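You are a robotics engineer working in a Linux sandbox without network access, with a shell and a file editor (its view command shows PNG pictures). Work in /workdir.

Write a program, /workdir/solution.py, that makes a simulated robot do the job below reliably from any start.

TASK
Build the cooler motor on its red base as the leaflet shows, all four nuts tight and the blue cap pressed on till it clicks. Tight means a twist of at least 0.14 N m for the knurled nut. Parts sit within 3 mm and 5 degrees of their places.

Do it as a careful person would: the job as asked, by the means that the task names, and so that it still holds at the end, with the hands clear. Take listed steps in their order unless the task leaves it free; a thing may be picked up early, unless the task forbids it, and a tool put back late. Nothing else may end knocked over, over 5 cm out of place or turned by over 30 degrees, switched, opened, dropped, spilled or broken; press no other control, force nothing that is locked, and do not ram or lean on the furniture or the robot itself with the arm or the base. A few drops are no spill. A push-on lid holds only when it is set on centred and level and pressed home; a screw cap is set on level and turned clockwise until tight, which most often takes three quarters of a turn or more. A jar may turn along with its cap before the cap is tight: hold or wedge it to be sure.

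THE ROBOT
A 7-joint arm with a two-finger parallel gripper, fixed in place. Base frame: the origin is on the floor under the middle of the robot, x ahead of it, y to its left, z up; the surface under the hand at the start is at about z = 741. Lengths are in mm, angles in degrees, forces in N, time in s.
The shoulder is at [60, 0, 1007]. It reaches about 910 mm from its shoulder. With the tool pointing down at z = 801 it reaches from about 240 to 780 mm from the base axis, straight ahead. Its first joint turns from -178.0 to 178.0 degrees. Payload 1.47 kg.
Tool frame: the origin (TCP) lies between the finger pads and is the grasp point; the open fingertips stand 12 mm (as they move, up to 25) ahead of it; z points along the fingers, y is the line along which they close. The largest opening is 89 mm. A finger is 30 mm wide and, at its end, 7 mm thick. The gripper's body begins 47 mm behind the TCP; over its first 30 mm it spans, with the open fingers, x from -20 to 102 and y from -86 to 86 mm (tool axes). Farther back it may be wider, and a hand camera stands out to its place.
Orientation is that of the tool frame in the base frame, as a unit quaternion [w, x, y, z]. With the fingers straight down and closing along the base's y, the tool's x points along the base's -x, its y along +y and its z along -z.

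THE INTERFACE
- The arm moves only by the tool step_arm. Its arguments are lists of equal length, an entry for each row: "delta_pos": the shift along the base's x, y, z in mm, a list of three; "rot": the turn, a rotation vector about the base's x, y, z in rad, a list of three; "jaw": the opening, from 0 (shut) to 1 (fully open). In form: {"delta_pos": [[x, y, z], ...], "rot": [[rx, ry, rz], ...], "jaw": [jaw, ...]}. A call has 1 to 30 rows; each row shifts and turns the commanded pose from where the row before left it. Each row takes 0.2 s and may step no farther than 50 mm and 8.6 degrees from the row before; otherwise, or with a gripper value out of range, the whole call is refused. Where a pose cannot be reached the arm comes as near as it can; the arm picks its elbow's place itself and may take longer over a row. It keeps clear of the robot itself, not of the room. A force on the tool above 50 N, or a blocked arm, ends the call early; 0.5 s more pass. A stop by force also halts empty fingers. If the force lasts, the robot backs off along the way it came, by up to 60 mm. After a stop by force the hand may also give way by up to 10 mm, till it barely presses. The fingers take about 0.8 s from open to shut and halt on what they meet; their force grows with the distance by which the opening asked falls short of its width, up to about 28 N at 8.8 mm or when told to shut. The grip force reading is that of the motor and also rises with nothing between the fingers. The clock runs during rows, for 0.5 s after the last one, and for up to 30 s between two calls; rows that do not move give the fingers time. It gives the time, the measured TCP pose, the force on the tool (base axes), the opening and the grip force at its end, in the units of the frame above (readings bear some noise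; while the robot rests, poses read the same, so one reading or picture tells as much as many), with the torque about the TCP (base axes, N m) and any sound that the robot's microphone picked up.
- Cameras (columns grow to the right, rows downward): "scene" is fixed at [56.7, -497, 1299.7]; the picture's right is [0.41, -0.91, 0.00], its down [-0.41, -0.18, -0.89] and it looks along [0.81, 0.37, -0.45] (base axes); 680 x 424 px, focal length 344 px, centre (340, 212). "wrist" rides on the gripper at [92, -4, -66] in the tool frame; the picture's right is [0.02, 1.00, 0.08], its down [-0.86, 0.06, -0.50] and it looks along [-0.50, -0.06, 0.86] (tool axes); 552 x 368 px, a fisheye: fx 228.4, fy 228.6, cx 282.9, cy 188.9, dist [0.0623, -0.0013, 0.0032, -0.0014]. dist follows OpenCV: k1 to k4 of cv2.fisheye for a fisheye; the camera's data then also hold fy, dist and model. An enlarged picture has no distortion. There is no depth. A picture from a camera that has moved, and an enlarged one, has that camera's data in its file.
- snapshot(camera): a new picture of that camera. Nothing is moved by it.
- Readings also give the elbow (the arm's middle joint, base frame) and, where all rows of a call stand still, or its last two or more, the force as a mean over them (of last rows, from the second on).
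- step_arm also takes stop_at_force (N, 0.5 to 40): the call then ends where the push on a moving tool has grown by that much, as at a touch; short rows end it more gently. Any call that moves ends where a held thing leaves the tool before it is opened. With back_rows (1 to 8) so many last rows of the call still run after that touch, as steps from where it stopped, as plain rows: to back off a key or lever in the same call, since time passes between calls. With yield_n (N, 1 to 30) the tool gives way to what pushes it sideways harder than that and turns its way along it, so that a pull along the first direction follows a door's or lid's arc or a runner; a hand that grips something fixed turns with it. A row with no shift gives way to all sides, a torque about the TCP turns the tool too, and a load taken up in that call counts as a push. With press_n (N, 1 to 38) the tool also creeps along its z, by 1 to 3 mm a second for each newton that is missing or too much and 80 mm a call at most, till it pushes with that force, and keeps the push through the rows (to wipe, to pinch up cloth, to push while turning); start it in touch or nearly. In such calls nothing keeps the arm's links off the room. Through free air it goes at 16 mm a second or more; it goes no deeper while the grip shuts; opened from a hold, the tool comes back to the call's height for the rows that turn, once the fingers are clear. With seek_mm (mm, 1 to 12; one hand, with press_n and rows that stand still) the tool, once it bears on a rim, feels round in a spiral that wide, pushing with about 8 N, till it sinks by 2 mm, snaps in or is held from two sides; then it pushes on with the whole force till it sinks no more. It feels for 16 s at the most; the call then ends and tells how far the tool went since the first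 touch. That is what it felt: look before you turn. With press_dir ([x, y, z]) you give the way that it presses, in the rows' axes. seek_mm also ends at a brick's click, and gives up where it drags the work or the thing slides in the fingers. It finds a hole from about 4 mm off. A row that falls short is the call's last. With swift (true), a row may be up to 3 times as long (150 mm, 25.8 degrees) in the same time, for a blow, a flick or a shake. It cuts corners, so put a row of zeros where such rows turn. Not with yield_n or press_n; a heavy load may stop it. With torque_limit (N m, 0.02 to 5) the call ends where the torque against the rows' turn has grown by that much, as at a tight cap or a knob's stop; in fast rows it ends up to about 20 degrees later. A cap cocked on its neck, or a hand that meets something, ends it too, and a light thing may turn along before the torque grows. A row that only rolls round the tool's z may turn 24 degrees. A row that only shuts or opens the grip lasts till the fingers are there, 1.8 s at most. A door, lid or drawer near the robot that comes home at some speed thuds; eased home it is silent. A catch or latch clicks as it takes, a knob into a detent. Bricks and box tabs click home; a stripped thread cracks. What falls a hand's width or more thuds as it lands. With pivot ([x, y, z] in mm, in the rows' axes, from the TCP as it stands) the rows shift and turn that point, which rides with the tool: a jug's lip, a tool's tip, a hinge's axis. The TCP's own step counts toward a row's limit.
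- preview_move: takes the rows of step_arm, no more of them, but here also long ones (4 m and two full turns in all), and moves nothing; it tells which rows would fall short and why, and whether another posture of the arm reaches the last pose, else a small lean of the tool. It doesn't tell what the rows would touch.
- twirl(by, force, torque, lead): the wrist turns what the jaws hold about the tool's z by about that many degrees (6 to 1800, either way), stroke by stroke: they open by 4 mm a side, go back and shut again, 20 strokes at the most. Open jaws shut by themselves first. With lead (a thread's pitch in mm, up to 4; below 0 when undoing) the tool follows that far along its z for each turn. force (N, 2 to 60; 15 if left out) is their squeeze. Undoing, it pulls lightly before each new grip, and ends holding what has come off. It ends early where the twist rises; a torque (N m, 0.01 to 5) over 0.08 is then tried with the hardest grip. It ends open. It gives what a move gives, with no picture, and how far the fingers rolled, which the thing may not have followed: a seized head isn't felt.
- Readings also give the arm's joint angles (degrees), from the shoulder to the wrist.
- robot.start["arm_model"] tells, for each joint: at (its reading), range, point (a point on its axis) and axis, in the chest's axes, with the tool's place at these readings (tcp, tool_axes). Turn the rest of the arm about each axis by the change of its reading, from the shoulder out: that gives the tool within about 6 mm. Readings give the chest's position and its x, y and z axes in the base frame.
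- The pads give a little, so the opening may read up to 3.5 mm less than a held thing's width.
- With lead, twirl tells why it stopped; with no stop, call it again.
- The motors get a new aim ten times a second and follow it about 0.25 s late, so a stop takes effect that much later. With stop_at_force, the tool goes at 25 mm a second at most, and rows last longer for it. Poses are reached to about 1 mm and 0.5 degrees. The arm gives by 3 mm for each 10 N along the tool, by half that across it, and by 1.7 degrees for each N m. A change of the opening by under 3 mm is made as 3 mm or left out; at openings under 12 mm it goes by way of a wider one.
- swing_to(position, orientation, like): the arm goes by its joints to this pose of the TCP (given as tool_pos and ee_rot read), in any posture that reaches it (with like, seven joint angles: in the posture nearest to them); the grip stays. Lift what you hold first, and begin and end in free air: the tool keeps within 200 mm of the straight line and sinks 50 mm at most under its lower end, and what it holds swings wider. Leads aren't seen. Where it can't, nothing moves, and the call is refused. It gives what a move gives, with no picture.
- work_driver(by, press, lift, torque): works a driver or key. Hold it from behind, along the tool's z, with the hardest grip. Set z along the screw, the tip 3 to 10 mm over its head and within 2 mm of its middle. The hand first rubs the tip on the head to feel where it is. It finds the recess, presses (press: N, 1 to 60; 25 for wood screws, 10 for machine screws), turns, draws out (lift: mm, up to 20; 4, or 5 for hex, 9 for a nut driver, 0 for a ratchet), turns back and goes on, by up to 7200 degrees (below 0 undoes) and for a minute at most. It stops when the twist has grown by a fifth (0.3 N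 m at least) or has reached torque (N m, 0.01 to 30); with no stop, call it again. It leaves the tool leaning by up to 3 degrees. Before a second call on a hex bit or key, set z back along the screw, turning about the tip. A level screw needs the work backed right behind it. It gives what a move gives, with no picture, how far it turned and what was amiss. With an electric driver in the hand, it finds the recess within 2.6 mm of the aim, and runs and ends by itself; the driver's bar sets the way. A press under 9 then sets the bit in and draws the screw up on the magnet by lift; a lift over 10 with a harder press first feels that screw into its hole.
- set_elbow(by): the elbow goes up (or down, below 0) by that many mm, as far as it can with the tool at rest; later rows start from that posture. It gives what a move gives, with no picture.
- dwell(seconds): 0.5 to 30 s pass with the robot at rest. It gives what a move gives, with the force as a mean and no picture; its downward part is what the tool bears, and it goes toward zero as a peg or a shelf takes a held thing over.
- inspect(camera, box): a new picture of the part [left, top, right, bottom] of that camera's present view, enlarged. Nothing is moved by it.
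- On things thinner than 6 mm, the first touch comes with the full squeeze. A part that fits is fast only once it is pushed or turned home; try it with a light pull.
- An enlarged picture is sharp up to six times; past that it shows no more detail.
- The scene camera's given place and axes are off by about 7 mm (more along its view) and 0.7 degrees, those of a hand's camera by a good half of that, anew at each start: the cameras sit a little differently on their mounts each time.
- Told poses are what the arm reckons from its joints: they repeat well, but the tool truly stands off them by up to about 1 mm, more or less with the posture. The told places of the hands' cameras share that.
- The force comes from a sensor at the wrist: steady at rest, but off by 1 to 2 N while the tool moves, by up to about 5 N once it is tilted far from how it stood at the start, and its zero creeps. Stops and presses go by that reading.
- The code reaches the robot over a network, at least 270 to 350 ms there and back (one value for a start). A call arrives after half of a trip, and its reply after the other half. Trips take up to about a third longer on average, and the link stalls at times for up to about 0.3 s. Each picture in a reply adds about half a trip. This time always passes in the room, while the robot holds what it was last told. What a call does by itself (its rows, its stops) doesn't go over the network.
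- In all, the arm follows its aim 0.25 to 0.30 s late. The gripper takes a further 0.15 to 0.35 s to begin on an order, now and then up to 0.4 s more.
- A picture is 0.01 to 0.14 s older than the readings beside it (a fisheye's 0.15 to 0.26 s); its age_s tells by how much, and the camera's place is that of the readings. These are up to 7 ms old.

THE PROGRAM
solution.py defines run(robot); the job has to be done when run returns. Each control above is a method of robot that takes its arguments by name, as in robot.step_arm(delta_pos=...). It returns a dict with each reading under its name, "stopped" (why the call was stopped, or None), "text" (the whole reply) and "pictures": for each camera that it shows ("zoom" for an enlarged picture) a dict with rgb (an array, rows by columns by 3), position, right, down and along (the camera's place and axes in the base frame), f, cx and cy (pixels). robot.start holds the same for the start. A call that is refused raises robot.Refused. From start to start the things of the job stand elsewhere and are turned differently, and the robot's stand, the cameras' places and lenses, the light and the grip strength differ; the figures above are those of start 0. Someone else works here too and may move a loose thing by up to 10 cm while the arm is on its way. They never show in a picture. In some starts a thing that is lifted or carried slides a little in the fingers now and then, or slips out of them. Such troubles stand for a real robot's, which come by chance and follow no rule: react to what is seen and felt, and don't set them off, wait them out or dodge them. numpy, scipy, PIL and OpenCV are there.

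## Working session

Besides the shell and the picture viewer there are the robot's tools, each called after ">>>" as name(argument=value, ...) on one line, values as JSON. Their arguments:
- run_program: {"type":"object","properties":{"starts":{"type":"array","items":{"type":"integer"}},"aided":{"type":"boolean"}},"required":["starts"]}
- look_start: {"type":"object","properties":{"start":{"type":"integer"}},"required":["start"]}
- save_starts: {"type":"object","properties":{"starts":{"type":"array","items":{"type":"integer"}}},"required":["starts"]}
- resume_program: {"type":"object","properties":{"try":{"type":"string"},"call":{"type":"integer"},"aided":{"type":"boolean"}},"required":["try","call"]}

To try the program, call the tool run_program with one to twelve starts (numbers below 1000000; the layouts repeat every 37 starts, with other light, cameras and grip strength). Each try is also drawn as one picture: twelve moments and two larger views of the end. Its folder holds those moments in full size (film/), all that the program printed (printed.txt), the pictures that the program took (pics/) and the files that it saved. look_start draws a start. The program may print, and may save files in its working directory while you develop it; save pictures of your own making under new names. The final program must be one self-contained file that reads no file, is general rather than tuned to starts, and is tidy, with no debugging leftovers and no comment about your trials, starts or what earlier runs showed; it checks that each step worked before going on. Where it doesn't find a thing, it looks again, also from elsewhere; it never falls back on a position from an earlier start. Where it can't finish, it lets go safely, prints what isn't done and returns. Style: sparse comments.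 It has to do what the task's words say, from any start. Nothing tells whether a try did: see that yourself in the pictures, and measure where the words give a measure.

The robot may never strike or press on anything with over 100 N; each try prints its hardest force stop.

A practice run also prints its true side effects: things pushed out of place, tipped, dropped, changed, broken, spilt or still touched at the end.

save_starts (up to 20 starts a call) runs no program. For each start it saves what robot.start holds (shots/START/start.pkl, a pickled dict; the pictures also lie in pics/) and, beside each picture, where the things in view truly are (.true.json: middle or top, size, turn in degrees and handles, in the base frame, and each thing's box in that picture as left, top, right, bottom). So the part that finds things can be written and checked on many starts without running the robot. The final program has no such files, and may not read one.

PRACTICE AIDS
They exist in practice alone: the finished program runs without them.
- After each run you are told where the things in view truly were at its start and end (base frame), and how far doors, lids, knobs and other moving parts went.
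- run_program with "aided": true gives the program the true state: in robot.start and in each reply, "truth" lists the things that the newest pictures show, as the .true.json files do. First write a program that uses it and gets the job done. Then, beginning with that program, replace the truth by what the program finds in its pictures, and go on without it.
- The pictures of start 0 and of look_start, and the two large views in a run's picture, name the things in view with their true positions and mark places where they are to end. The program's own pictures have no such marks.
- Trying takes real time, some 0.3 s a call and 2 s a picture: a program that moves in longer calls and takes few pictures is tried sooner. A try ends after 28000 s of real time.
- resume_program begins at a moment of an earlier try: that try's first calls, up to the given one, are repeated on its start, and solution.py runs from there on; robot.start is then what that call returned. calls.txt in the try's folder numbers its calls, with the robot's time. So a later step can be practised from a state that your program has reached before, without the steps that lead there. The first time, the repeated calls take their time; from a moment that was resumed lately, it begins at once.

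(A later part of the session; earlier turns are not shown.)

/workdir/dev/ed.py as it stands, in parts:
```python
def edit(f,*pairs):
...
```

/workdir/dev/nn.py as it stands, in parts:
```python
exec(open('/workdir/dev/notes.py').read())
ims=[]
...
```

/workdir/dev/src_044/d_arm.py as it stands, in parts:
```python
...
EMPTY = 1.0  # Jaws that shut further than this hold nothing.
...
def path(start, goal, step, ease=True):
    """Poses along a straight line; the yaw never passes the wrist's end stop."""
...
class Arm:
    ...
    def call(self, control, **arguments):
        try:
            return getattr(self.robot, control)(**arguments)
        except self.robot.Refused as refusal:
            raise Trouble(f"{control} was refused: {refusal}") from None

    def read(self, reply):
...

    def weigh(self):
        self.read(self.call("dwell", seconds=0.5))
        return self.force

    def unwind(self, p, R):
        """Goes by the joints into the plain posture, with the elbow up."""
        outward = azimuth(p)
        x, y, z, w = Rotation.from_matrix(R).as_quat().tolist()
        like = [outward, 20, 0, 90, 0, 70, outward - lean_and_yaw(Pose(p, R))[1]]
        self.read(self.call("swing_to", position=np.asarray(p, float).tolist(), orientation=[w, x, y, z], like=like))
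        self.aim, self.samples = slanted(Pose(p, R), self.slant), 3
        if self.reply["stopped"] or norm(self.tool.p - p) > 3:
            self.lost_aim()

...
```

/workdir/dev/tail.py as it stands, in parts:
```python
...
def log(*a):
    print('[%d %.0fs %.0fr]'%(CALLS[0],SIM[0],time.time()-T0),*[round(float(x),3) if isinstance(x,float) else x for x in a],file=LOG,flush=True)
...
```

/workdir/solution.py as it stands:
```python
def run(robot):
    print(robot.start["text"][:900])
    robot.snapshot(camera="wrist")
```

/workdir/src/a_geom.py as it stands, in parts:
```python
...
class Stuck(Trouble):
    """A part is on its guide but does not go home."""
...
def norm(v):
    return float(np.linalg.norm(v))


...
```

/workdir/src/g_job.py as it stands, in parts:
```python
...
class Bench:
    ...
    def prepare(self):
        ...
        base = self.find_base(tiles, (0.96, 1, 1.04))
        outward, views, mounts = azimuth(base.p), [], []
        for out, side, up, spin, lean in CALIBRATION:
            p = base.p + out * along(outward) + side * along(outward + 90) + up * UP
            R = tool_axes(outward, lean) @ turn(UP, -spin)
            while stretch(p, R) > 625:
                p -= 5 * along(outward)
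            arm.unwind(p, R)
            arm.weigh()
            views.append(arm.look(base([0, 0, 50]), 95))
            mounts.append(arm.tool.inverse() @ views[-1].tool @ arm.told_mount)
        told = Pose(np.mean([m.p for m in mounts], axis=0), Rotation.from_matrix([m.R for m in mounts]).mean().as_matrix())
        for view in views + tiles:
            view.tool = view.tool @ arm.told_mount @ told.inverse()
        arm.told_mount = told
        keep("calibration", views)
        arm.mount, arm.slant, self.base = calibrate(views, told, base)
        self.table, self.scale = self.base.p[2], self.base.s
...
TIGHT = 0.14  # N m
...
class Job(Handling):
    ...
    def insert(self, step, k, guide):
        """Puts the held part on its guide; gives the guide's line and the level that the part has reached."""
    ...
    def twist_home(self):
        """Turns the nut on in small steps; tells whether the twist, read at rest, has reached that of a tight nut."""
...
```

>>> resume_program(try="045_start36", call=199, aided=true)

```text
start 36: the program ran to its end; ended at 389 s after 1 calls; force stops 0; side effects: wm stator is still touched; picture: runs/047_start36/film.png
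truly, at the start (base frame, mm): motor base middle [588.0, -32.0, 798.0], turned -82.0 degrees; sealed bearing middle [667.0, 122.0, 752.0], turned -72.0 degrees; sealed bearing middle [699.0, 229.0, 752.0], turned -66.0 degrees; stud spacer middle [511.0, 193.0, 769.0], turned -164.0 degrees; stud spacer middle [526.0, 132.0, 769.0], turned 18.0 degrees; stud spacer middle [528.0, 99.0, 769.0], turned 61.0 degrees; stud spacer middle [527.0, 55.0, 769.0], turned -65.0 degrees; stud spacer middle [577.0, 213.0, 769.0], turned 14.0 degrees; stud spacer middle [561.0, 178.0, 769.0], turned -35.0 degrees; stud spacer middle [591.0, 130.0, 769.0], turned -176.0 degrees; stud spacer middle [567.0, 82.0, 769.0], turned -94.0 degrees; rewound stator middle [565.0, -176.0, 767.0], turned -70.0 degrees; motor rotor middle [594.0, -303.0, 811.0], turned -51.0 degrees; bearing bracket middle [717.0, -319.0, 753.0], turned -85.0 degrees; shaft sleeve middle [756.0, 92.0, 755.0], turned -106.0 degrees; cooling fan middle [706.0, -124.0, 757.0], turned -87.0 degrees
truly, at the end (base frame, mm): motor base middle [588.0, -32.0, 798.0], turned -82.0 degrees; sealed bearing middle [588.0, -32.0, 770.0], turned -78.0 degrees; stud spacer middle [623.0, -58.0, 772.0], turned 131.0 degrees; stud spacer middle [526.0, 132.0, 769.0], turned 18.0 degrees; stud spacer middle [528.0, 99.0, 769.0], turned 61.0 degrees; stud spacer middle [527.0, 55.0, 769.0], turned -65.0 degrees; stud spacer middle [577.0, 213.0, 769.0], turned 14.0 degrees; stud spacer middle [553.0, -6.0, 772.0], turned -99.0 degrees; stud spacer middle [614.0, 3.0, 772.0], turned 122.0 degrees; stud spacer middle [562.0, -67.0, 772.0], turned -154.0 degrees; rewound stator middle [470.0, -180.0, 767.0], turned -67.0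 degrees; motor rotor middle [594.0, -303.0, 811.0], turned -51.0 degrees; bearing bracket middle [717.0, -319.0, 753.0], turned -85.0 degrees; cooling fan middle [706.0, -124.0, 757.0], turned -87.0 degrees; rotor block middle [594.0, -303.0, 755.0], turned -95.0 degrees; peg board middle [557.0, 136.0, 756.0], turned -84.0 degrees
time: 388.5
tool_pos: [460.7, -177.6, 799.4]
ee_rot: [0.001, 0.978, -0.209, 0.0]
wrist_force: [-0.6, 1.1, 14.3]
torque: [0.14, 0.18, 0.01]
grip_width: 0.0
grasp_force: 21.8
joint angles: [-6.6, 11.1, -17.1, 135.1, 5.6, 34.4, -3.9]
elbow: [162.9, -27.0, 1284.9]
joints allow a turn about the tool's z of: [220.0, -180.0]
chest position: [-0.1, 0.0, 1006.8]
chest axes: [[1.0, 0.0, 0.0002], [0.0, 1.0, -0.0001], [-0.0002, 0.0001, 1.0]]
```

>>> resume_program(try="045_start36", call=202, aided=true)

```text
start 36: the program ran to its end; ended at 393 s after 1 calls; force stops 1, the hardest at 54 N; side effects: wm stator is still touched; picture: runs/048_start36/film.png
truly, at the start (base frame, mm): motor base middle [588.0, -32.0, 798.0], turned -82.0 degrees; sealed bearing middle [667.0, 122.0, 752.0], turned -72.0 degrees; sealed bearing middle [699.0, 229.0, 752.0], turned -66.0 degrees; stud spacer middle [511.0, 193.0, 769.0], turned -164.0 degrees; stud spacer middle [526.0, 132.0, 769.0], turned 18.0 degrees; stud spacer middle [528.0, 99.0, 769.0], turned 61.0 degrees; stud spacer middle [527.0, 55.0, 769.0], turned -65.0 degrees; stud spacer middle [577.0, 213.0, 769.0], turned 14.0 degrees; stud spacer middle [561.0, 178.0, 769.0], turned -35.0 degrees; stud spacer middle [591.0, 130.0, 769.0], turned -176.0 degrees; stud spacer middle [567.0, 82.0, 769.0], turned -94.0 degrees; rewound stator middle [565.0, -176.0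, 767.0], turned -70.0 degrees; motor rotor middle [594.0, -303.0, 811.0], turned -51.0 degrees; bearing bracket middle [717.0, -319.0, 753.0], turned -85.0 degrees; shaft sleeve middle [756.0, 92.0, 755.0], turned -106.0 degrees; cooling fan middle [706.0, -124.0, 757.0], turned -87.0 degrees
truly, at the end (base frame, mm): motor base middle [588.0, -32.0, 798.0], turned -82.0 degrees; sealed bearing middle [588.0, -32.0, 770.0], turned -78.0 degrees; stud spacer middle [623.0, -58.0, 772.0], turned 131.0 degrees; stud spacer middle [526.0, 132.0, 769.0], turned 18.0 degrees; stud spacer middle [528.0, 99.0, 769.0], turned 61.0 degrees; stud spacer middle [527.0, 55.0, 769.0], turned -65.0 degrees; stud spacer middle [577.0, 213.0, 769.0], turned 14.0 degrees; stud spacer middle [553.0, -6.0, 772.0], turned -99.0 degrees; stud spacer middle [614.0, 3.0, 772.0], turned 122.0 degrees; stud spacer middle [562.0, -67.0, 772.0], turned -154.0 degrees; rewound stator middle [469.0, -180.0, 767.0], turned -67.0 degrees; motor rotor middle [594.0, -303.0, 811.0], turned -51.0 degrees; bearing bracket middle [717.0, -319.0, 753.0], turned -85.0 degrees; cooling fan middle [706.0, -124.0, 757.0], turned -87.0 degrees; rotor block middle [594.0, -303.0, 755.0], turned -95.0 degrees; peg board middle [557.0, 136.0, 756.0], turned -84.0 degrees
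time: 392.5
tool_pos: [459.6, -177.5, 799.4]
ee_rot: [-0.002, 0.978, -0.209, -0.002]
wrist_force: [-0.7, 0.1, 0.6]
torque: [-0.01, -0.06, -0.01]
grip_width: 0.0
grasp_force: 21.8
joint angles: [-6.8, 11.0, -17.0, 135.1, 6.0, 34.8, -4.3]
elbow: [162.9, -28.0, 1284.9]
joints allow a turn about the tool's z of: [220.0, -180.0]
chest position: [-0.0, -0.1, 1006.8]
chest axes: [[1.0, 0.0, 0.0001], [0.0, 1.0, 0.0], [-0.0001, 0.0, 1.0]]
stops so far: 1, the hardest at 54 N
stopped in row 2: the force on the tool passed its limit at 54 N (the readings are from after the stop); the commanded pose is now the measured one
```

```bash
cd /workdir; awk '/===== stator/,/===== upper spacer/' runs/044_start97/log.txt | grep -E "grip|down" | cut -c1-140 | head; grep -n "def follow" -A24 src/d_arm.py; grep -n "def twist_home" -A16 src/g_job.py; sed -n 962,990p src/g_job.py; grep -n "if self.twist_home" -B3 -A10 src/g_job.py; cat dev/final.py
```

```text
[190 354s 358r] grip  0 80.8 27.8 [ 1.3 -0.1  0.2] [ 3.93 -0.   27.1 ]
[196 364s 371r] down 86.4 86.306 [ 0.16 -0.37] [ 0.   0.  -0.3]
[197 367s 375r] down 66.4 66.269 [ 0.11 -0.28] [ 0.2 -0.4  0.2]
[198 370s 380r] down 26.7 27.301 [ 0.01 -0.18] [ 0.1 -0.3  0.9]
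[211 394s 395r] grip  0 11.2 28.4 [0.2 0.1 0.3] [  0.68  -0.09 120.59]
[217 406s 405r] down 46.0 46.069 [-0.26  0.03] [-0.3 -0.1  0.3]
[218 408s 408r] down 26.0 26.432 [-0.21  0.43] [-0.2 -0.3  0.3]
[219 410s 411r] down 18.9 19.853 [-0.11  0.13] [-0.5 -0.3  1.8]
113:    def follow(self, *goals, step=45, through=()):
114-        """Straight moves through free air, from one pose to the next; through are rows that come before them."""
115-        poses, carrying = [self.aim, *through], self.jaw == 0 and self.width > EMPTY
116-        for goal in goals:
117-            poses += path(poses[-1], goal, min(step, 28) if carrying else step)
118-        stopped = self.rows(poses[1:] + poses[-1:])
119-        for _ in range(3):
120-            if not stopped and 1.5 < norm(self.tool.p - goal.p) < 25:
121-                self.lost_aim()
122-                stopped = self.rows(path(self.aim, goal, step) + [goal])
123-        if stopped and "left the tool" in stopped:
124-            log("SLIP", carrying, self.tool.p, goal.p)
125-            if carrying:
126-                raise Lost("the part slipped out of the fingers")
127-            self.follow(*goals, step=step)
128-        elif stopped:
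129-            raise Trouble(f"the arm was {stopped}")
130-        elif norm(self.tool.p - goal.p) > 5 or norm(rotvec(self.tool.R @ goal.R.T)) > 0.06:
131-            self.lost_aim()
132-            raise Short("the arm does not reach its goal")
133-        self.zero = self.force
134-
135-    def go(self, p, R=None, step=45):
136-        self.follow(Pose(p, self.aim.R if R is None else R), step=step)
137-
924:    def twist_home(self):
925-        """Turns the nut on in small steps; tells whether the twist, read at rest, has reached that of a tight nut."""
926-        arm = self.arm
927-        zero, most = arm.twist, 0.0
928-        arm.grip(0)
929-        for _ in range(20):
930-            arm.rows(roll(arm.aim, lean_and_yaw(arm.aim)[1] - 4, arm.aim.p))
931-            most = max(most, arm.twist - zero)
932-            log("twist", lean_and_yaw(arm.tool)[1], arm.twist - zero, arm.force, arm.width, arm.reply["grasp_force"])
933-            if most > TIGHT + 0.045:
934-                break
935-        return most > TIGHT + 0.015
936-
937-    def offset_in_place(self, step, k):
938-        """How far above its place the camera sees the part on its guide; None if it isn't there."""
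939-        part, shape = PARTS[step.kind], SHAPES[step.kind]
940-        guess = upright(self.axis(k, step.home), self.base.yaw, self.scale)
                    finish(step, k, self.find_guide(step, k, self.working_axes(k)), step.mouth)
                else:
                    self.fetch(step.kind)
                    carried = True
                    finish(step, k, *self.insert(step, k, guide))
                self.done.append(name)
                return
            except SETBACKS as trouble:
                log("TROUBLE", trouble)
                over_guide = norm((self.arm.tool.p - self.axis(k))[:2]) < 30
                maybe_on |= carried and over_guide
                self.empty_hand(self.height(step.mouth) if over_guide else 0)
                if isinstance(trouble, Stuck) or tries == TRIES - 1:
                    raise

    def empty_hand(self, mouth):
        """Sets down a loose part that the hand still holds; one below the guide's mouth is let go where it is."""
        arm = self.arm
        if self.load is not None and arm.width > EMPTY and (arm.tool @ self.load.pose).p[2] > mouth:
            try:
                self.set_down(self.load.stance)
            except Trouble:
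                if self.load is not None and arm.width > EMPTY:
                    arm.feel(at_height(arm.aim.p, self.table + 25), 4)
        self.load = None
        if arm.jaw == 0:
            arm.grip(arm.width + 7)

    def steps(self):
911-                raise Lost("the nut is not on its stud")
912-            if stopped or level < step.home - 1.5:
913-                regrip(outward + wrap(heading(centre - self.base.p) - outward, 180) + 50)
914:                if self.twist_home():
915-                    arm.grip(width + 5.5)
916-                    arm.lift(30)
917-                    seen = self.offset_in_place(step, k)
918-                    if seen is not None and 3 < seen < 6.5 and level > step.home + 2:
919-                        raise Stuck("the nut has seized on its stud")
920-                    return
921-            regrip(outward + STROKE)
922-        raise Stuck("the nut does not get tight")
923-
924-    def twist_home(self):
import glob,re,ast,collections
text=''.join(open(f).read() for f in sorted(glob.glob('/workdir/src/*.py')))
text=''.join(l for l in text.splitlines(True) if not re.match(r'\s*(log|note|keep|debug)\(',l))
text=re.sub(r'\n+(# -{20,})',r'\n\n\n\1',text).rstrip()+'\n'
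open('/workdir/solution.py','w').write(text)
tree=ast.parse(text)
uses=collections.Counter(n.id for n in ast.walk(tree) if isinstance(n,ast.Name) and isinstance(n.ctx,ast.Load))
attrs=collections.Counter(n.attr for n in ast.walk(tree) if isinstance(n,ast.Attribute) and isinstance(n.ctx,ast.Load))
defined=set(dir(__builtins__))
for n in ast.walk(tree):
    if isinstance(n,(ast.FunctionDef,ast.ClassDef)):
        defined.add(n.name)
        if not uses[n.name] and not attrs[n.name] and not n.name.startswith('__') and n.name!='run': print('unused def',n.name)
    if isinstance(n,ast.Name) and isinstance(n.ctx,ast.Store):
        defined.add(n.id)
        if not uses[n.id] and n.id!='_': print('unused name',n.id,n.lineno)
    if isinstance(n,ast.Attribute) and isinstance(n.ctx,ast.Store) and not attrs[n.attr]: print('unused attr',n.attr,n.lineno)
    if isinstance(n,ast.arg): defined.add(n.arg)
    if isinstance(n,ast.ExceptHandler): defined.add(n.name)
    if isinstance(n,ast.alias):
        defined.add(n.asname or n.name)
        if not uses[n.asname or n.name]: print('unused import',n.name)
    if isinstance(n,ast.FunctionDef):
        st={m.id for m in ast.walk(n) if isinstance(m,ast.Name) and isinstance(m.ctx,ast.Store)}|{a.arg for a in n.args.args}
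        ld={m.id for m in ast.walk(n) if isinstance(m,ast.Name) and isinstance(m.ctx,ast.Load)}
        if st-ld-{'_','self'}: print('unused local',n.name,st-ld-{'_','self'})
print('undefined',set(uses)-defined)
L=text.splitlines(); print(len(L),'lines; over 125:',[i+1 for i,l in enumerate(L) if len(l)>125])
```

```bash
cd /workdir && cat > /tmp/e.py <<'EOF'
import sys; sys.path.insert(0,'/workdir/dev')
from ed import edit
edit('d_arm.py', '''            if not stopped and 1.5 < norm(self.tool.p - goal.p) < 25:
''', '''            free = not stopped and norm(self.force - self.zero) < 10
            if free and 1.5 < norm(self.tool.p - goal.p) < 25:
''')
edit('g_job.py', '''        arm = self.arm
        if self.load is not None and arm.width > EMPTY and (arm.tool''', '''        arm = self.arm
        if self.load is not None:
            arm.wait(1.5)  # Jaws that have lost a wide part take a moment to shut.
        if self.load is not None and arm.width > EMPTY and (arm.tool''',
'''            except Trouble:
                if self.load is not None and arm.width > EMPTY:
''', '''            except Trouble:
                arm.wait(1.5)
                if self.load is not None and arm.width > EMPTY:
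''',
'''                log("TROUBLE", trouble)
''', '''                log("TROUBLE", trouble)
                print(f"{name}: {trouble}")
''',
'''                if self.twist_home():
''', '''                twist = self.twist_home()
                if twist > TIGHT + 0.015:
''',
'''                        raise Stuck("the nut has seized on its stud")
''', '''                        raise Stuck("the nut has seized on its stud")
                    print(f"nut: tight at {twist:.2f} N m")
''',
'''tells whether the twist, read at rest, has reached that of a tight nut."""''', '''gives the greatest twist that was read at rest."""''',
'''        return most > TIGHT + 0.015
''', '''        return most
''', '''            arm.weigh()
''', '''            arm.wait(0.5)
''')
edit('d_arm.py', ('''    def weigh(self):''', '''    def unwind('''), '''    def wait(self, seconds):
        self.read(self.call("dwell", seconds=seconds))

''')
EOF
grep -n "weigh()" src/*.py dev/tail.py; python3 /tmp/e.py; grep -n "def set_down" -A36 src/g_job.py
```

```text
src/g_job.py:380:            arm.weigh()
dev/tail.py:67:            job.arm.weigh()
695:    def set_down(self, stance):
696-        arm, load = self.arm, self.load
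697-        into_stand = load.kind == "rotor" and stance == STANDING
698-        over = (32 if into_stand else 20) * UP
699-        tool = self.plan_set_down(stance)
700-        self.carry(tool.shifted(over))
701-        with contextlib.suppress(Trouble):
702-            for _ in range(3 if load.kind == "rotor" or load.stance == STANDING else 0):
703-                if not self.check_load():
704-                    break
705-                tool = self.plan_set_down(stance)
706-                self.carry(tool.shifted(over))
707-        for nudge in [(0, 0, 0)] + into_stand * [r * along(tool.yaw + a) for r in (3.5, 7) for a in (0, 180, 90, 270)]:
708-            if arm.width < EMPTY:
709-                raise Lost(f"the {load.kind} slipped out of the fingers")
710-            if any(nudge):
711-                arm.follow(Pose(at_height(arm.aim.p, tool.p[2]) + over, tool.R), tool.shifted(over + nudge))
712-            arm.feel(tool.p + nudge - 24 * UP, 3, 2.5)
713-            log("set down", (tool @ load.pose).p, arm.tool.p - tool.p, arm.reply["joint angles"], arm.force)
714-            if arm.tool.p[2] < tool.p[2] + 10 - norm(nudge) / 1.5:
715-                break
716-        else:
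717-            if into_stand and load.stance == ON_SIDE:
718-                raise Trouble("the rotor does not find the hole in its stand")
719-        self.let_go()
720-        tips_over = resting(load.kind, stance) is FAN_ON_RIM
721-        if not tips_over:
722-            self.things.append(Thing(load.kind, tool @ load.pose))
723-        if into_stand or tips_over:
724-            with contextlib.suppress(Short):
725-                arm.go(arm.aim.p - 50 * tool.R[:, 2], step=20)
726-
727-    def let_go(self):
728-        self.arm.grip(min(FULL_OPEN, max(self.arm.width, self.load.width) + 7))
729-        self.load = None
730-
731-
```

```bash
cd /workdir && sed -i 's/job.arm.weigh()/job.arm.wait(0.5)/' dev/tail.py && python3 dev/final.py && python3 -c "import solution" && cp solution.py dev/final_3.py && diff dev/final_2.py dev/final_3.py; python3 -c "
import random; random.seed(5); L=list(range(37)); random.shuffle(L); print([l+37*random.randrange(30,20000) for l in L])"
```

```text
undefined set()
1964 lines; over 125: []
633c633,634
<             if not stopped and 1.5 < norm(self.tool.p - goal.p) < 25:
---
>             free = not stopped and norm(self.force - self.zero) < 10
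>             if free and 1.5 < norm(self.tool.p - goal.p) < 25:
687,689c688,689
<     def weigh(self):
<         self.read(self.call("dwell", seconds=0.5))
<         return self.force
---
>     def wait(self, seconds):
>         self.read(self.call("dwell", seconds=seconds))
1339c1339
<             arm.weigh()
---
>             arm.wait(0.5)
1854c1854,1855
<                 if self.twist_home():
---
>                 twist = self.twist_home()
>                 if twist > TIGHT + 0.015:
1859a1861
>                     print(f"nut: tight at {twist:.2f} N m")
1865c1867
<         """Turns the nut on in small steps; tells whether the twist, read at rest, has reached that of a tight nut."""
---
>         """Turns the nut on in small steps; gives the greatest twist that was read at rest."""
1874c1876
<         return most > TIGHT + 0.015
---
>         return most
1907a1910
>                 print(f"{name}: {trouble}")
1916a1920,1921
>         if self.load is not None:
>             arm.wait(1.5)  # Jaws that have lost a wide part take a moment to shut.
1920a1926
>                 arm.wait(1.5)
[202195, 202953, 351863, 381373, 242260, 654888, 249389, 221353, 239807, 465751, 363364, 27268, 439040, 504127, 202320, 177761, 320944, 80068, 403471, 366466, 732330, 711749, 5192, 723690, 410805, 81152, 376885, 431943, 372211, 584005, 383969, 225123, 584555, 574019, 214670, 70211, 311704]
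```

>>> run_program(starts=[36,202195,202953,351863,381373,242260,654888,249389,221353,239807,465751,363364], aided=false)

```text
start 36: the program ran to its end; ended at 1572 s after 753 calls; force stops 0; side effects: none; picture: runs/049_start36/film.png
truly, at the start (base frame, mm): motor base middle [588.0, -32.0, 798.0], turned -82.0 degrees; sealed bearing middle [667.0, 122.0, 752.0], turned -72.0 degrees; sealed bearing middle [699.0, 229.0, 752.0], turned -66.0 degrees; stud spacer middle [511.0, 193.0, 769.0], turned -164.0 degrees; stud spacer middle [526.0, 132.0, 769.0], turned 18.0 degrees; stud spacer middle [528.0, 99.0, 769.0], turned 61.0 degrees; stud spacer middle [527.0, 55.0, 769.0], turned -65.0 degrees; stud spacer middle [577.0, 213.0, 769.0], turned 14.0 degrees; stud spacer middle [561.0, 178.0, 769.0], turned -35.0 degrees; stud spacer middle [591.0, 130.0, 769.0], turned -176.0 degrees; stud spacer middle [567.0, 82.0, 769.0], turned -94.0 degrees; rewound stator middle [565.0, -176.0, 767.0], turned -70.0 degrees; motor rotor middle [594.0, -303.0, 811.0], turned -51.0 degrees; bearing bracket middle [717.0, -319.0, 753.0], turned -85.0 degrees; shaft sleeve middle [756.0, 92.0, 755.0], turned -106.0 degrees; cooling fan middle [706.0, -124.0, 757.0], turned -87.0 degrees
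truly, at the end (base frame, mm): motor base middle [588.0, -32.0, 798.0], turned -82.0 degrees; rewound stator middle [588.0, -32.0, 794.0], turned -82.0 degrees; motor rotor middle [588.0, -32.0, 829.0], turned -13.0 degrees; bearing bracket middle [588.0, -32.0, 835.0], turned -82.0 degrees; cooling fan middle [588.0, -32.0, 871.0], turned -72.0 degrees; knurled nut middle [553.0, -6.0, 840.0], turned 41.0 degrees; knurled nut middle [562.0, -67.0, 840.0], turned 71.0 degrees; shaft cap middle [588.0, -32.0, 891.0], turned -102.0 degrees; peg board middle [557.0, 136.0, 756.0], turned -84.0 degrees
bracket: the fingers did not close on the bracket
nut: tight at 0.26 N m
nut: tight at 0.20 N m
nut: tight at 0.21 N m
nut: tight at 0.21 N m
fan: the part slipped out of the fingers
The motor is built.

start 202195: the program ran to its end; ended at 1487 s after 704 calls; force stops 0; side effects: none; picture: runs/049_start202195/film.png
truly, at the start (base frame, mm): motor base middle [682.0, 34.0, 790.0], turned -84.0 degrees; sealed bearing middle [779.0, 116.0, 742.0], turned -92.0 degrees; sealed bearing middle [646.0, 236.0, 742.0], turned -112.0 degrees; stud spacer middle [432.0, 137.0, 760.0], turned 156.0 degrees; stud spacer middle [460.0, 119.0, 760.0], turned 148.0 degrees; stud spacer middle [474.0, 91.0, 760.0], turned -20.0 degrees; stud spacer middle [496.0, 43.0, 760.0], turned 120.0 degrees; stud spacer middle [472.0, 164.0, 760.0], turned 1.0 degrees; stud spacer middle [506.0, 142.0, 760.0], turned 22.0 degrees; stud spacer middle [505.0, 93.0, 760.0], turned 122.0 degrees; stud spacer middle [547.0, 71.0, 760.0], turned -66.0 degrees; rewound stator middle [581.0, -83.0, 758.0], turned -124.0 degrees; motor rotor middle [611.0, -273.0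, 803.0], turned 164.0 degrees; bearing bracket middle [751.0, -125.0, 744.0], turned -93.0 degrees; shaft sleeve middle [775.0, 163.0, 746.0], turned -38.0 degrees; cooling fan middle [830.0, -261.0, 748.0], turned -89.0 degrees
truly, at the end (base frame, mm): motor base middle [681.0, 34.0, 790.0], turned -84.0 degrees; stud spacer middle [710.0, 69.0, 808.0], turned -148.0 degrees; stud spacer middle [653.0, -1.0, 808.0], turned -127.0 degrees; stud spacer middle [646.0, 63.0, 808.0], turned -42.0 degrees; stud spacer middle [646.0, 63.0, 763.0], turned -63.0 degrees; stud spacer middle [710.0, 69.0, 763.0], turned -118.0 degrees; rewound stator middle [682.0, 34.0, 786.0], turned -84.0 degrees; motor rotor middle [682.0, 34.0, 822.0], turned -163.0 degrees; bearing bracket middle [682.0, 34.0, 829.0], turned -84.0 degrees; cooling fan middle [681.0, 34.0, 866.0], turned -84.0 degrees; knurled nut middle [646.0, 63.0, 833.0], turned 158.0 degrees; knurled nut middle [710.0, 69.0, 833.0], turned -141.0 degrees; knurled nut middle [653.0, -1.0, 833.0], turned 166.0 degrees; shaft cap middle [682.0, 34.0, 886.0], turned -121.0 degrees; peg board middle [497.0, 100.0, 747.0], turned -65.0 degrees; rotor block middle [610.0, -272.0, 746.0], turned -114.0 degrees
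nut: the fingers did not close on the nut
nut: tight at 0.21 N m
nut: tight at 0.19 N m
nut: tight at 0.23 N m
nut: tight at 0.20 N m
The motor is built.

start 202953: the program ran to its end; ended at 1466 s after 749 calls; force stops 0; side effects: none; picture: runs/049_start202953/film.png
truly, at the start (base frame, mm): motor base middle [655.0, 34.0, 788.0], turned -114.0 degrees; sealed bearing middle [746.0, 174.0, 740.0], turned -73.0 degrees; sealed bearing middle [733.0, 238.0, 740.0], turned -78.0 degrees; stud spacer middle [435.0, 199.0, 759.0], turned 176.0 degrees; stud spacer middle [434.0, 156.0, 759.0], turned -79.0 degrees; stud spacer middle [445.0, 120.0, 759.0], turned -99.0 degrees; stud spacer middle [425.0, 106.0, 759.0], turned -26.0 degrees; stud spacer middle [496.0, 228.0, 759.0], turned -67.0 degrees; stud spacer middle [485.0, 188.0, 759.0], turned -85.0 degrees; stud spacer middle [468.0, 131.0, 759.0], turned 36.0 degrees; stud spacer middle [481.0, 105.0, 759.0], turned -159.0 degrees; rewound stator middle [482.0, -56.0, 756.0], turned -105.0 degrees; motor rotor middle [632.0, -189.0, 801.0], turned 2.0 degrees; bearing bracket middle [728.0, -109.0, 742.0], turned -94.0 degrees; shaft sleeve middle [711.0, 352.0, 744.0], turned -102.0 degrees; cooling fan middle [795.0, -237.0, 746.0], turned -78.0 degrees
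truly, at the end (base frame, mm): motor base middle [655.0, 34.0, 788.0], turned -115.0 degrees; rewound stator middle [655.0, 34.0, 784.0], turned -114.0 degrees; motor rotor middle [655.0, 34.0, 820.0], turned -4.0 degrees; bearing bracket middle [655.0, 34.0, 826.0], turned -115.0 degrees; cooling fan middle [655.0, 33.0, 863.0], turned -25.0 degrees; knurled nut middle [612.0, 18.0, 831.0], turned 145.0 degrees; shaft cap middle [655.0, 34.0, 884.0], turned -137.0 degrees; peg board middle [463.0, 150.0, 745.0], turned -89.0 degrees; rotor block middle [631.0, -187.0, 744.0], turned -58.0 degrees
lower spacer: the part slipped out of the fingers
upper bearing: the part slipped out of the fingers
nut: tight at 0.21 N m
nut: tight at 0.25 N m
nut: tight at 0.22 N m
nut: tight at 0.20 N m
The motor is built.

start 351863: the program ran to its end; ended at 1594 s after 752 calls; force stops 0; side effects: none; picture: runs/049_start351863/film.png
truly, at the start (base frame, mm): motor base middle [665.0, -40.0, 796.0], turned -64.0 degrees; sealed bearing middle [812.0, 52.0, 748.0], turned -60.0 degrees; sealed bearing middle [655.0, 265.0, 748.0], turned -102.0 degrees; stud spacer middle [418.0, 103.0, 767.0], turned 43.0 degrees; stud spacer middle [459.0, 64.0, 767.0], turned -42.0 degrees; stud spacer middle [496.0, 54.0, 767.0], turned 144.0 degrees; stud spacer middle [504.0, 25.0, 767.0], turned -92.0 degrees; stud spacer middle [444.0, 154.0, 767.0], turned -143.0 degrees; stud spacer middle [458.0, 126.0, 767.0], turned 129.0 degrees; stud spacer middle [501.0, 78.0, 767.0], turned -24.0 degrees; stud spacer middle [538.0, 75.0, 767.0], turned -157.0 degrees; rewound stator middle [540.0, -91.0, 764.0], turned -105.0 degrees; motor rotor middle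 [691.0, -339.0, 768.0], turned -83.0 degrees; bearing bracket middle [707.0, -190.0, 750.0], turned -100.0 degrees; shaft sleeve middle [721.0, 178.0, 752.0], turned -112.0 degrees; cooling fan middle [740.0, -343.0, 754.0], turned -67.0 degrees
truly, at the end (base frame, mm): motor base middle [665.0, -40.0, 796.0], turned -64.0 degrees; stud spacer middle [621.0, -25.0, 769.0], turned -176.0 degrees; stud spacer middle [621.0, -25.0, 815.0], turned -24.0 degrees; rewound stator middle [665.0, -40.0, 792.0], turned -64.0 degrees; motor rotor middle [666.0, -40.0, 829.0], turned 155.0 degrees; bearing bracket middle [666.0, -40.0, 836.0], turned -64.0 degrees; cooling fan middle [666.0, -40.0, 874.0], turned -54.0 degrees; knurled nut middle [680.0, 4.0, 841.0], turned 105.0 degrees; knurled nut middle [621.0, -25.0, 841.0], turned 163.0 degrees; shaft cap middle [666.0, -40.0, 895.0], turned -110.0 degrees; peg board middle [486.0, 88.0, 753.0], turned -42.0 degrees
rotor: no rotor is found within reach
nut: tight at 0.21 N m
nut: tight at 0.19 N m
nut: tight at 0.20 N m
nut: tight at 0.24 N m
The motor is built.

start 381373: the program ran to its end; ended at 1650 s after 775 calls; force stops 0; side effects: none; picture: runs/049_start381373/film.png
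truly, at the start (base frame, mm): motor base middle [652.0, -13.0, 782.0], turned -133.0 degrees; sealed bearing middle [753.0, 54.0, 736.0], turned -87.0 degrees; sealed bearing middle [773.0, 153.0, 736.0], turned -85.0 degrees; stud spacer middle [621.0, 275.0, 754.0], turned 25.0 degrees; stud spacer middle [616.0, 245.0, 754.0], turned -174.0 degrees; stud spacer middle [610.0, 192.0, 754.0], turned 91.0 degrees; stud spacer middle [628.0, 174.0, 754.0], turned 178.0 degrees; stud spacer middle [688.0, 268.0, 754.0], turned 74.0 degrees; stud spacer middle [659.0, 266.0, 754.0], turned 99.0 degrees; stud spacer middle [662.0, 198.0, 754.0], turned 3.0 degrees; stud spacer middle [655.0, 150.0, 754.0], turned -111.0 degrees; rewound stator middle [485.0, -142.0, 752.0], turned -98.0 degrees; motor rotor middle [583.0, -254.0, 795.0], turned -123.0 degrees; bearing bracket middle [606.0, -144.0, 738.0], turned -95.0 degrees; shaft sleeve middle [880.0, 188.0, 740.0], turned -80.0 degrees; cooling fan middle [700.0, -299.0, 742.0], turned -78.0 degrees
truly, at the end (base frame, mm): motor base middle [652.0, -13.0, 782.0], turned -133.0 degrees; rewound stator middle [651.0, -12.0, 778.0], turned -133.0 degrees; motor rotor middle [652.0, -13.0, 813.0], turned -140.0 degrees; bearing bracket middle [652.0, -13.0, 819.0], turned -133.0 degrees; cooling fan middle [652.0, -13.0, 855.0], turned -43.0 degrees; knurled nut middle [653.0, -56.0, 824.0], turned 24.0 degrees; knurled nut middle [608.0, -14.0, 824.0], turned 86.0 degrees; shaft cap middle [652.0, -13.0, 874.0], turned -157.0 degrees; rotor block middle [582.0, -254.0, 740.0], turned -68.0 degrees; peg board middle [651.0, 225.0, 741.0], turned -94.0 degrees
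lower bearing: the part slipped out of the fingers
bracket: the part slipped out of the fingers
nut: tight at 0.22 N m
nut: tight at 0.22 N m
nut: tight at 0.24 N m
nut: tight at 0.24 N m
The motor is built.

start 242260: the program ran to its end; ended at 1327 s after 650 calls; force stops 0; side effects: none; picture: runs/049_start242260/film.png
truly, at the start (base frame, mm): motor base middle [673.0, -111.0, 782.0], turned -78.0 degrees; sealed bearing middle [816.0, 16.0, 737.0], turned -130.0 degrees; sealed bearing middle [746.0, 70.0, 737.0], turned -99.0 degrees; stud spacer middle [571.0, 149.0, 755.0], turned 85.0 degrees; stud spacer middle [544.0, 94.0, 755.0], turned 10.0 degrees; stud spacer middle [570.0, 94.0, 755.0], turned 52.0 degrees; stud spacer middle [576.0, 21.0, 755.0], turned 127.0 degrees; stud spacer middle [600.0, 164.0, 755.0], turned 145.0 degrees; stud spacer middle [616.0, 124.0, 755.0], turned -166.0 degrees; stud spacer middle [611.0, 82.0, 755.0], turned 62.0 degrees; stud spacer middle [608.0, 55.0, 755.0], turned -167.0 degrees; rewound stator middle [558.0, -253.0, 752.0], turned -75.0 degrees; motor rotor middle [436.0, -278.0, 796.0], turned 90.0 degrees; bearing bracket middle [716.0, -226.0, 739.0], turned -86.0 degrees; shaft sleeve middle [715.0, 216.0, 741.0], turned -92.0 degrees; cooling fan middle [744.0, -402.0, 742.0], turned -101.0 degrees
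truly, at the end (base frame, mm): motor base middle [673.0, -109.0, 782.0], turned -77.0 degrees; stud spacer middle [710.0, -132.0, 800.0], turned 13.0 degrees; stud spacer middle [650.0, -146.0, 757.0], turned 74.0 degrees; stud spacer middle [636.0, -86.0, 800.0], turned 50.0 degrees; stud spacer middle [650.0, -146.0, 800.0], turned 143.0 degrees; rewound stator middle [673.0, -109.0, 779.0], turned -78.0 degrees; motor rotor middle [673.0, -109.0, 813.0], turned 139.0 degrees; bearing bracket middle [673.0, -109.0, 820.0], turned -77.0 degrees; cooling fan middle [673.0, -109.0, 855.0], turned -78.0 degrees; knurled nut middle [696.0, -73.0, 824.0], turned -157.0 degrees; knurled nut middle [636.0, -86.0, 824.0], turned 175.0 degrees; knurled nut middle [650.0, -146.0, 824.0], turned -100.0 degrees; shaft cap middle [673.0, -109.0, 874.0], turned -71.0 degrees; peg board middle [582.0, 94.0, 741.0], turned -88.0 degrees; rotor block middle [435.0, -278.0, 741.0], turned -77.0 degrees
nut: tight at 0.19 N m
nut: tight at 0.19 N m
nut: tight at 0.22 N m
nut: tight at 0.25 N m
The motor is built.

start 654888: the program ran to its end; ended at 1355 s after 678 calls; force stops 0; side effects: none; picture: runs/049_start654888/film.png
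truly, at the start (base frame, mm): motor base middle [679.0, 48.0, 792.0], turned -87.0 degrees; sealed bearing middle [753.0, 191.0, 743.0], turned -80.0 degrees; sealed bearing middle [690.0, 156.0, 743.0], turned -85.0 degrees; stud spacer middle [540.0, 357.0, 762.0], turned -91.0 degrees; stud spacer middle [516.0, 299.0, 762.0], turned -25.0 degrees; stud spacer middle [506.0, 255.0, 762.0], turned 180.0 degrees; stud spacer middle [532.0, 201.0, 762.0], turned -6.0 degrees; stud spacer middle [592.0, 340.0, 762.0], turned -119.0 degrees; stud spacer middle [568.0, 292.0, 762.0], turned -57.0 degrees; stud spacer middle [575.0, 242.0, 762.0], turned 142.0 degrees; stud spacer middle [575.0, 203.0, 762.0], turned -82.0 degrees; rewound stator middle [489.0, -2.0, 760.0], turned -105.0 degrees; motor rotor middle [514.0, -107.0, 806.0], turned -5.0 degrees; bearing bracket middle [766.0, -95.0, 745.0], turned -88.0 degrees; shaft sleeve middle [683.0, 310.0, 747.0], turned -119.0 degrees; cooling fan middle [879.0, -227.0, 749.0], turned -118.0 degrees
truly, at the end (base frame, mm): motor base middle [678.0, 48.0, 792.0], turned -87.0 degrees; stud spacer middle [709.0, 82.0, 810.0], turned -104.0 degrees; stud spacer middle [644.0, 79.0, 765.0], turned -118.0 degrees; stud spacer middle [644.0, 79.0, 810.0], turned 60.0 degrees; stud spacer middle [647.0, 14.0, 810.0], turned -91.0 degrees; rewound stator middle [678.0, 48.0, 788.0], turned -88.0 degrees; motor rotor middle [678.0, 48.0, 825.0], turned 11.0 degrees; bearing bracket middle [678.0, 48.0, 831.0], turned -88.0 degrees; cooling fan middle [679.0, 48.0, 869.0], turned -87.0 degrees; knurled nut middle [644.0, 79.0, 836.0], turned 15.0 degrees; knurled nut middle [647.0, 14.0, 836.0], turned 114.0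 degrees; shaft cap middle [678.0, 48.0, 889.0], turned -178.0 degrees; rotor block middle [513.0, -107.0, 747.0], turned -86.0 degrees; peg board middle [551.0, 283.0, 748.0], turned -94.0 degrees
nut: tight at 0.21 N m
nut: tight at 0.27 N m
nut: tight at 0.19 N m
nut: tight at 0.21 N m
The motor is built.

start 249389: the program ran to its end; ended at 1394 s after 666 calls; force stops 0; side effects: none; picture: runs/049_start249389/film.png
truly, at the start (base frame, mm): motor base middle [632.0, 70.0, 792.0], turned -74.0 degrees; sealed bearing middle [793.0, 173.0, 745.0], turned -121.0 degrees; sealed bearing middle [764.0, 136.0, 745.0], turned -81.0 degrees; stud spacer middle [497.0, 292.0, 763.0], turned -178.0 degrees; stud spacer middle [528.0, 232.0, 763.0], turned -127.0 degrees; stud spacer middle [563.0, 213.0, 763.0], turned 38.0 degrees; stud spacer middle [579.0, 176.0, 763.0], turned -166.0 degrees; stud spacer middle [539.0, 300.0, 763.0], turned 48.0 degrees; stud spacer middle [577.0, 283.0, 763.0], turned -59.0 degrees; stud spacer middle [585.0, 243.0, 763.0], turned -127.0 degrees; stud spacer middle [621.0, 205.0, 763.0], turned 81.0 degrees; rewound stator middle [590.0, -64.0, 761.0], turned -79.0 degrees; motor rotor middle [602.0, -223.0, 803.0], turned -84.0 degrees; bearing bracket middle [722.0, -90.0, 747.0], turned -65.0 degrees; shaft sleeve middle [720.0, 234.0, 749.0], turned -62.0 degrees; cooling fan middle [810.0, -215.0, 751.0], turned -85.0 degrees
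truly, at the end (base frame, mm): 
nut: tight at 0.20 N m
nut: tight at 0.22 N m
nut: tight at 0.20 N m
nut: tight at 0.19 N m
The motor is built.

start 221353: the program ran to its end; ended at 1357 s after 670 calls; force stops 0; side effects: none; picture: runs/049_start221353/film.png
truly, at the start (base frame, mm): motor base middle [716.0, -21.0, 793.0], turned -95.0 degrees; sealed bearing middle [712.0, 76.0, 746.0], turned -95.0 degrees; sealed bearing middle [779.0, 162.0, 746.0], turned -79.0 degrees; stud spacer middle [603.0, 252.0, 765.0], turned 70.0 degrees; stud spacer middle [602.0, 207.0, 765.0], turned -41.0 degrees; stud spacer middle [591.0, 167.0, 765.0], turned 92.0 degrees; stud spacer middle [570.0, 121.0, 765.0], turned -61.0 degrees; stud spacer middle [642.0, 202.0, 765.0], turned 141.0 degrees; stud spacer middle [621.0, 183.0, 765.0], turned -1.0 degrees; stud spacer middle [643.0, 137.0, 765.0], turned 106.0 degrees; stud spacer middle [602.0, 117.0, 765.0], turned -122.0 degrees; rewound stator middle [486.0, -88.0, 762.0], turned -75.0 degrees; motor rotor middle [573.0, -215.0, 807.0], turned 82.0 degrees; bearing bracket middle [701.0, -190.0, 748.0], turned -88.0 degrees; shaft sleeve middle [826.0, 161.0, 750.0], turned -98.0 degrees; cooling fan middle [715.0, -329.0, 752.0], turned -139.0 degrees
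truly, at the end (base frame, mm): motor base middle [715.0, -21.0, 793.0], turned -95.0 degrees; stud spacer middle [681.0, -49.0, 812.0], turned -52.0 degrees; stud spacer middle [687.0, 14.0, 767.0], turned 103.0 degrees; stud spacer middle [750.0, 8.0, 812.0], turned -58.0 degrees; stud spacer middle [687.0, 14.0, 812.0], turned 30.0 degrees; stud spacer middle [681.0, -49.0, 767.0], turned -76.0 degrees; rewound stator middle [715.0, -21.0, 789.0], turned -95.0 degrees; motor rotor middle [716.0, -20.0, 825.0], turned 99.0 degrees; bearing bracket middle [716.0, -20.0, 832.0], turned -95.0 degrees; cooling fan middle [716.0, -20.0, 868.0], turned -140.0 degrees; knurled nut middle [687.0, 14.0, 837.0], turned 36.0 degrees; knurled nut middle [681.0, -49.0, 837.0], turned 95.0 degrees; shaft cap middle [716.0, -20.0, 888.0], turned -119.0 degrees; peg board middle [615.0, 164.0, 751.0], turned -106.0 degrees; rotor block middle [572.0, -215.0, 750.0], turned -52.0 degrees
nut: tight at 0.19 N m
nut: tight at 0.20 N m
nut: tight at 0.21 N m
nut: tight at 0.21 N m
The motor is built.

start 239807: the program ran to its end; ended at 1445 s after 707 calls; force stops 0; side effects: none; picture: runs/049_start239807/film.png
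truly, at the start (base frame, mm): motor base middle [657.0, -86.0, 782.0], turned -89.0 degrees; sealed bearing middle [797.0, -5.0, 736.0], turned -122.0 degrees; sealed bearing middle [773.0, 69.0, 736.0], turned -133.0 degrees; stud spacer middle [591.0, 149.0, 754.0], turned -80.0 degrees; stud spacer middle [566.0, 127.0, 754.0], turned 100.0 degrees; stud spacer middle [572.0, 104.0, 754.0], turned -164.0 degrees; stud spacer middle [576.0, 72.0, 754.0], turned -165.0 degrees; stud spacer middle [617.0, 173.0, 754.0], turned -5.0 degrees; stud spacer middle [617.0, 140.0, 754.0], turned 47.0 degrees; stud spacer middle [629.0, 91.0, 754.0], turned -15.0 degrees; stud spacer middle [602.0, 31.0, 754.0], turned 55.0 degrees; rewound stator middle [597.0, -225.0, 752.0], turned -63.0 degrees; motor rotor middle [448.0, -242.0, 795.0], turned 106.0 degrees; bearing bracket middle [737.0, -422.0, 738.0], turned -104.0 degrees; shaft sleeve middle [735.0, 135.0, 740.0], turned -73.0 degrees; cooling fan middle [749.0, -198.0, 742.0], turned -77.0 degrees
truly, at the end (base frame, mm): motor base middle [656.0, -85.0, 782.0], turned -89.0 degrees; stud spacer middle [626.0, -116.0, 799.0], turned -167.0 degrees; stud spacer middle [688.0, -115.0, 799.0], turned 46.0 degrees; rewound stator middle [656.0, -85.0, 778.0], turned 1.0 degrees; motor rotor middle [656.0, -85.0, 812.0], turned 140.0 degrees; bearing bracket middle [656.0, -85.0, 819.0], turned -89.0 degrees; cooling fan middle [656.0, -85.0, 854.0], turned -44.0 degrees; knurled nut middle [625.0, -55.0, 823.0], turned 30.0 degrees; knurled nut middle [626.0, -117.0, 823.0], turned 47.0 degrees; shaft cap middle [656.0, -85.0, 873.0], turned 179.0 degrees; peg board middle [596.0, 103.0, 741.0], turned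 -98.0 degrees; rotor block middle [447.0, -242.0, 740.0], turned -96.0 degrees
nut: tight at 0.19 N m
nut: tight at 0.22 N m
nut: tight at 0.19 N m
nut: tight at 0.24 N m
sleeve: the fingers did not close on the sleeve
The motor is built.

start 465751: the program ran to its end; ended at 1528 s after 743 calls; force stops 0; side effects: none; picture: runs/049_start465751/film.png
truly, at the start (base frame, mm): motor base middle [622.0, -55.0, 796.0], turned -88.0 degrees; sealed bearing middle [793.0, 4.0, 748.0], turned -113.0 degrees; sealed bearing middle [780.0, 118.0, 748.0], turned -67.0 degrees; stud spacer middle [452.0, 148.0, 767.0], turned -37.0 degrees; stud spacer middle [466.0, 118.0, 767.0], turned 15.0 degrees; stud spacer middle [433.0, 58.0, 767.0], turned -171.0 degrees; stud spacer middle [458.0, 27.0, 767.0], turned 150.0 degrees; stud spacer middle [511.0, 174.0, 767.0], turned 124.0 degrees; stud spacer middle [517.0, 107.0, 767.0], turned 39.0 degrees; stud spacer middle [490.0, 64.0, 767.0], turned -140.0 degrees; stud spacer middle [486.0, 17.0, 767.0], turned -175.0 degrees; rewound stator middle [598.0, -233.0, 765.0], turned -77.0 degrees; motor rotor middle [489.0, -340.0, 810.0], turned -74.0 degrees; bearing bracket middle [610.0, -393.0, 750.0], turned -97.0 degrees; shaft sleeve middle [757.0, 157.0, 752.0], turned -96.0 degrees; cooling fan middle [720.0, -171.0, 754.0], turned -93.0 degrees
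truly, at the end (base frame, mm): motor base middle [622.0, -55.0, 796.0], turned -88.0 degrees; stud spacer middle [653.0, -21.0, 815.0], turned -36.0 degrees; stud spacer middle [589.0, -24.0, 770.0], turned 160.0 degrees; stud spacer middle [591.0, -88.0, 815.0], turned -178.0 degrees; stud spacer middle [653.0, -22.0, 770.0], turned 72.0 degrees; stud spacer middle [588.0, -24.0, 815.0], turned 169.0 degrees; rewound stator middle [622.0, -55.0, 792.0], turned -88.0 degrees; motor rotor middle [622.0, -55.0, 829.0], turned -33.0 degrees; bearing bracket middle [622.0, -55.0, 835.0], turned -88.0 degrees; cooling fan middle [622.0, -55.0, 873.0], turned -52.0 degrees; knurled nut middle [653.0, -22.0, 840.0], turned 42.0 degrees; knurled nut middle [589.0, -24.0, 840.0], turned -37.0 degrees; shaft cap middle [622.0, -55.0, 893.0], turned 1.0 degrees; peg board middle [478.0, 97.0, 753.0], turned -95.0 degrees
nut: tight at 0.23 N m
nut: tight at 0.26 N m
nut: tight at 0.22 N m
nut: tight at 0.22 N m
cap: the cap is not where it was
The motor is built.

start 363364: the program ran to its end; ended at 1449 s after 720 calls; force stops 0; side effects: none; picture: runs/049_start363364/film.png
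truly, at the start (base frame, mm): motor base middle [680.0, 43.0, 796.0], turned -77.0 degrees; sealed bearing middle [761.0, 128.0, 747.0], turned -84.0 degrees; sealed bearing middle [801.0, 195.0, 747.0], turned -64.0 degrees; stud spacer middle [547.0, 270.0, 766.0], turned -87.0 degrees; stud spacer middle [549.0, 240.0, 766.0], turned -8.0 degrees; stud spacer middle [556.0, 199.0, 766.0], turned -73.0 degrees; stud spacer middle [556.0, 124.0, 766.0], turned -75.0 degrees; stud spacer middle [629.0, 256.0, 766.0], turned 94.0 degrees; stud spacer middle [595.0, 236.0, 766.0], turned -112.0 degrees; stud spacer middle [588.0, 183.0, 766.0], turned 105.0 degrees; stud spacer middle [573.0, 147.0, 766.0], turned -81.0 degrees; rewound stator middle [552.0, -89.0, 764.0], turned -70.0 degrees; motor rotor middle [654.0, -228.0, 809.0], turned -89.0 degrees; bearing bracket middle [769.0, -141.0, 749.0], turned -104.0 degrees; shaft sleeve middle [813.0, 254.0, 751.0], turned -85.0 degrees; cooling fan middle [819.0, -277.0, 753.0], turned -92.0 degrees
truly, at the end (base frame, mm): motor base middle [680.0, 43.0, 796.0], turned -77.0 degrees; stud spacer middle [640.0, 68.0, 815.0], turned -118.0 degrees; stud spacer middle [655.0, 4.0, 815.0], turned -75.0 degrees; stud spacer middle [705.0, 82.0, 815.0], turned -55.0 degrees; rewound stator middle [680.0, 43.0, 792.0], turned -77.0 degrees; motor rotor middle [680.0, 43.0, 829.0], turned -55.0 degrees; bearing bracket middle [680.0, 43.0, 836.0], turned -77.0 degrees; cooling fan middle [680.0, 43.0, 874.0], turned -77.0 degrees; knurled nut middle [640.0, 68.0, 841.0], turned 101.0 degrees; knurled nut middle [655.0, 4.0, 841.0], turned 137.0 degrees; knurled nut middle [704.0, 82.0, 841.0], turned -145.0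 degrees; shaft cap middle [680.0, 43.0, 895.0], turned -128.0 degrees; peg board middle [580.0, 203.0, 752.0], turned -97.0 degrees; rotor block middle [658.0, -160.0, 751.0], turned -38.0 degrees
lower bearing: the fingers did not close on the bearing
nut: tight at 0.20 N m
nut: tight at 0.24 N m
nut: tight at 0.22 N m
nut: tight at 0.19 N m
The motor is built.
```

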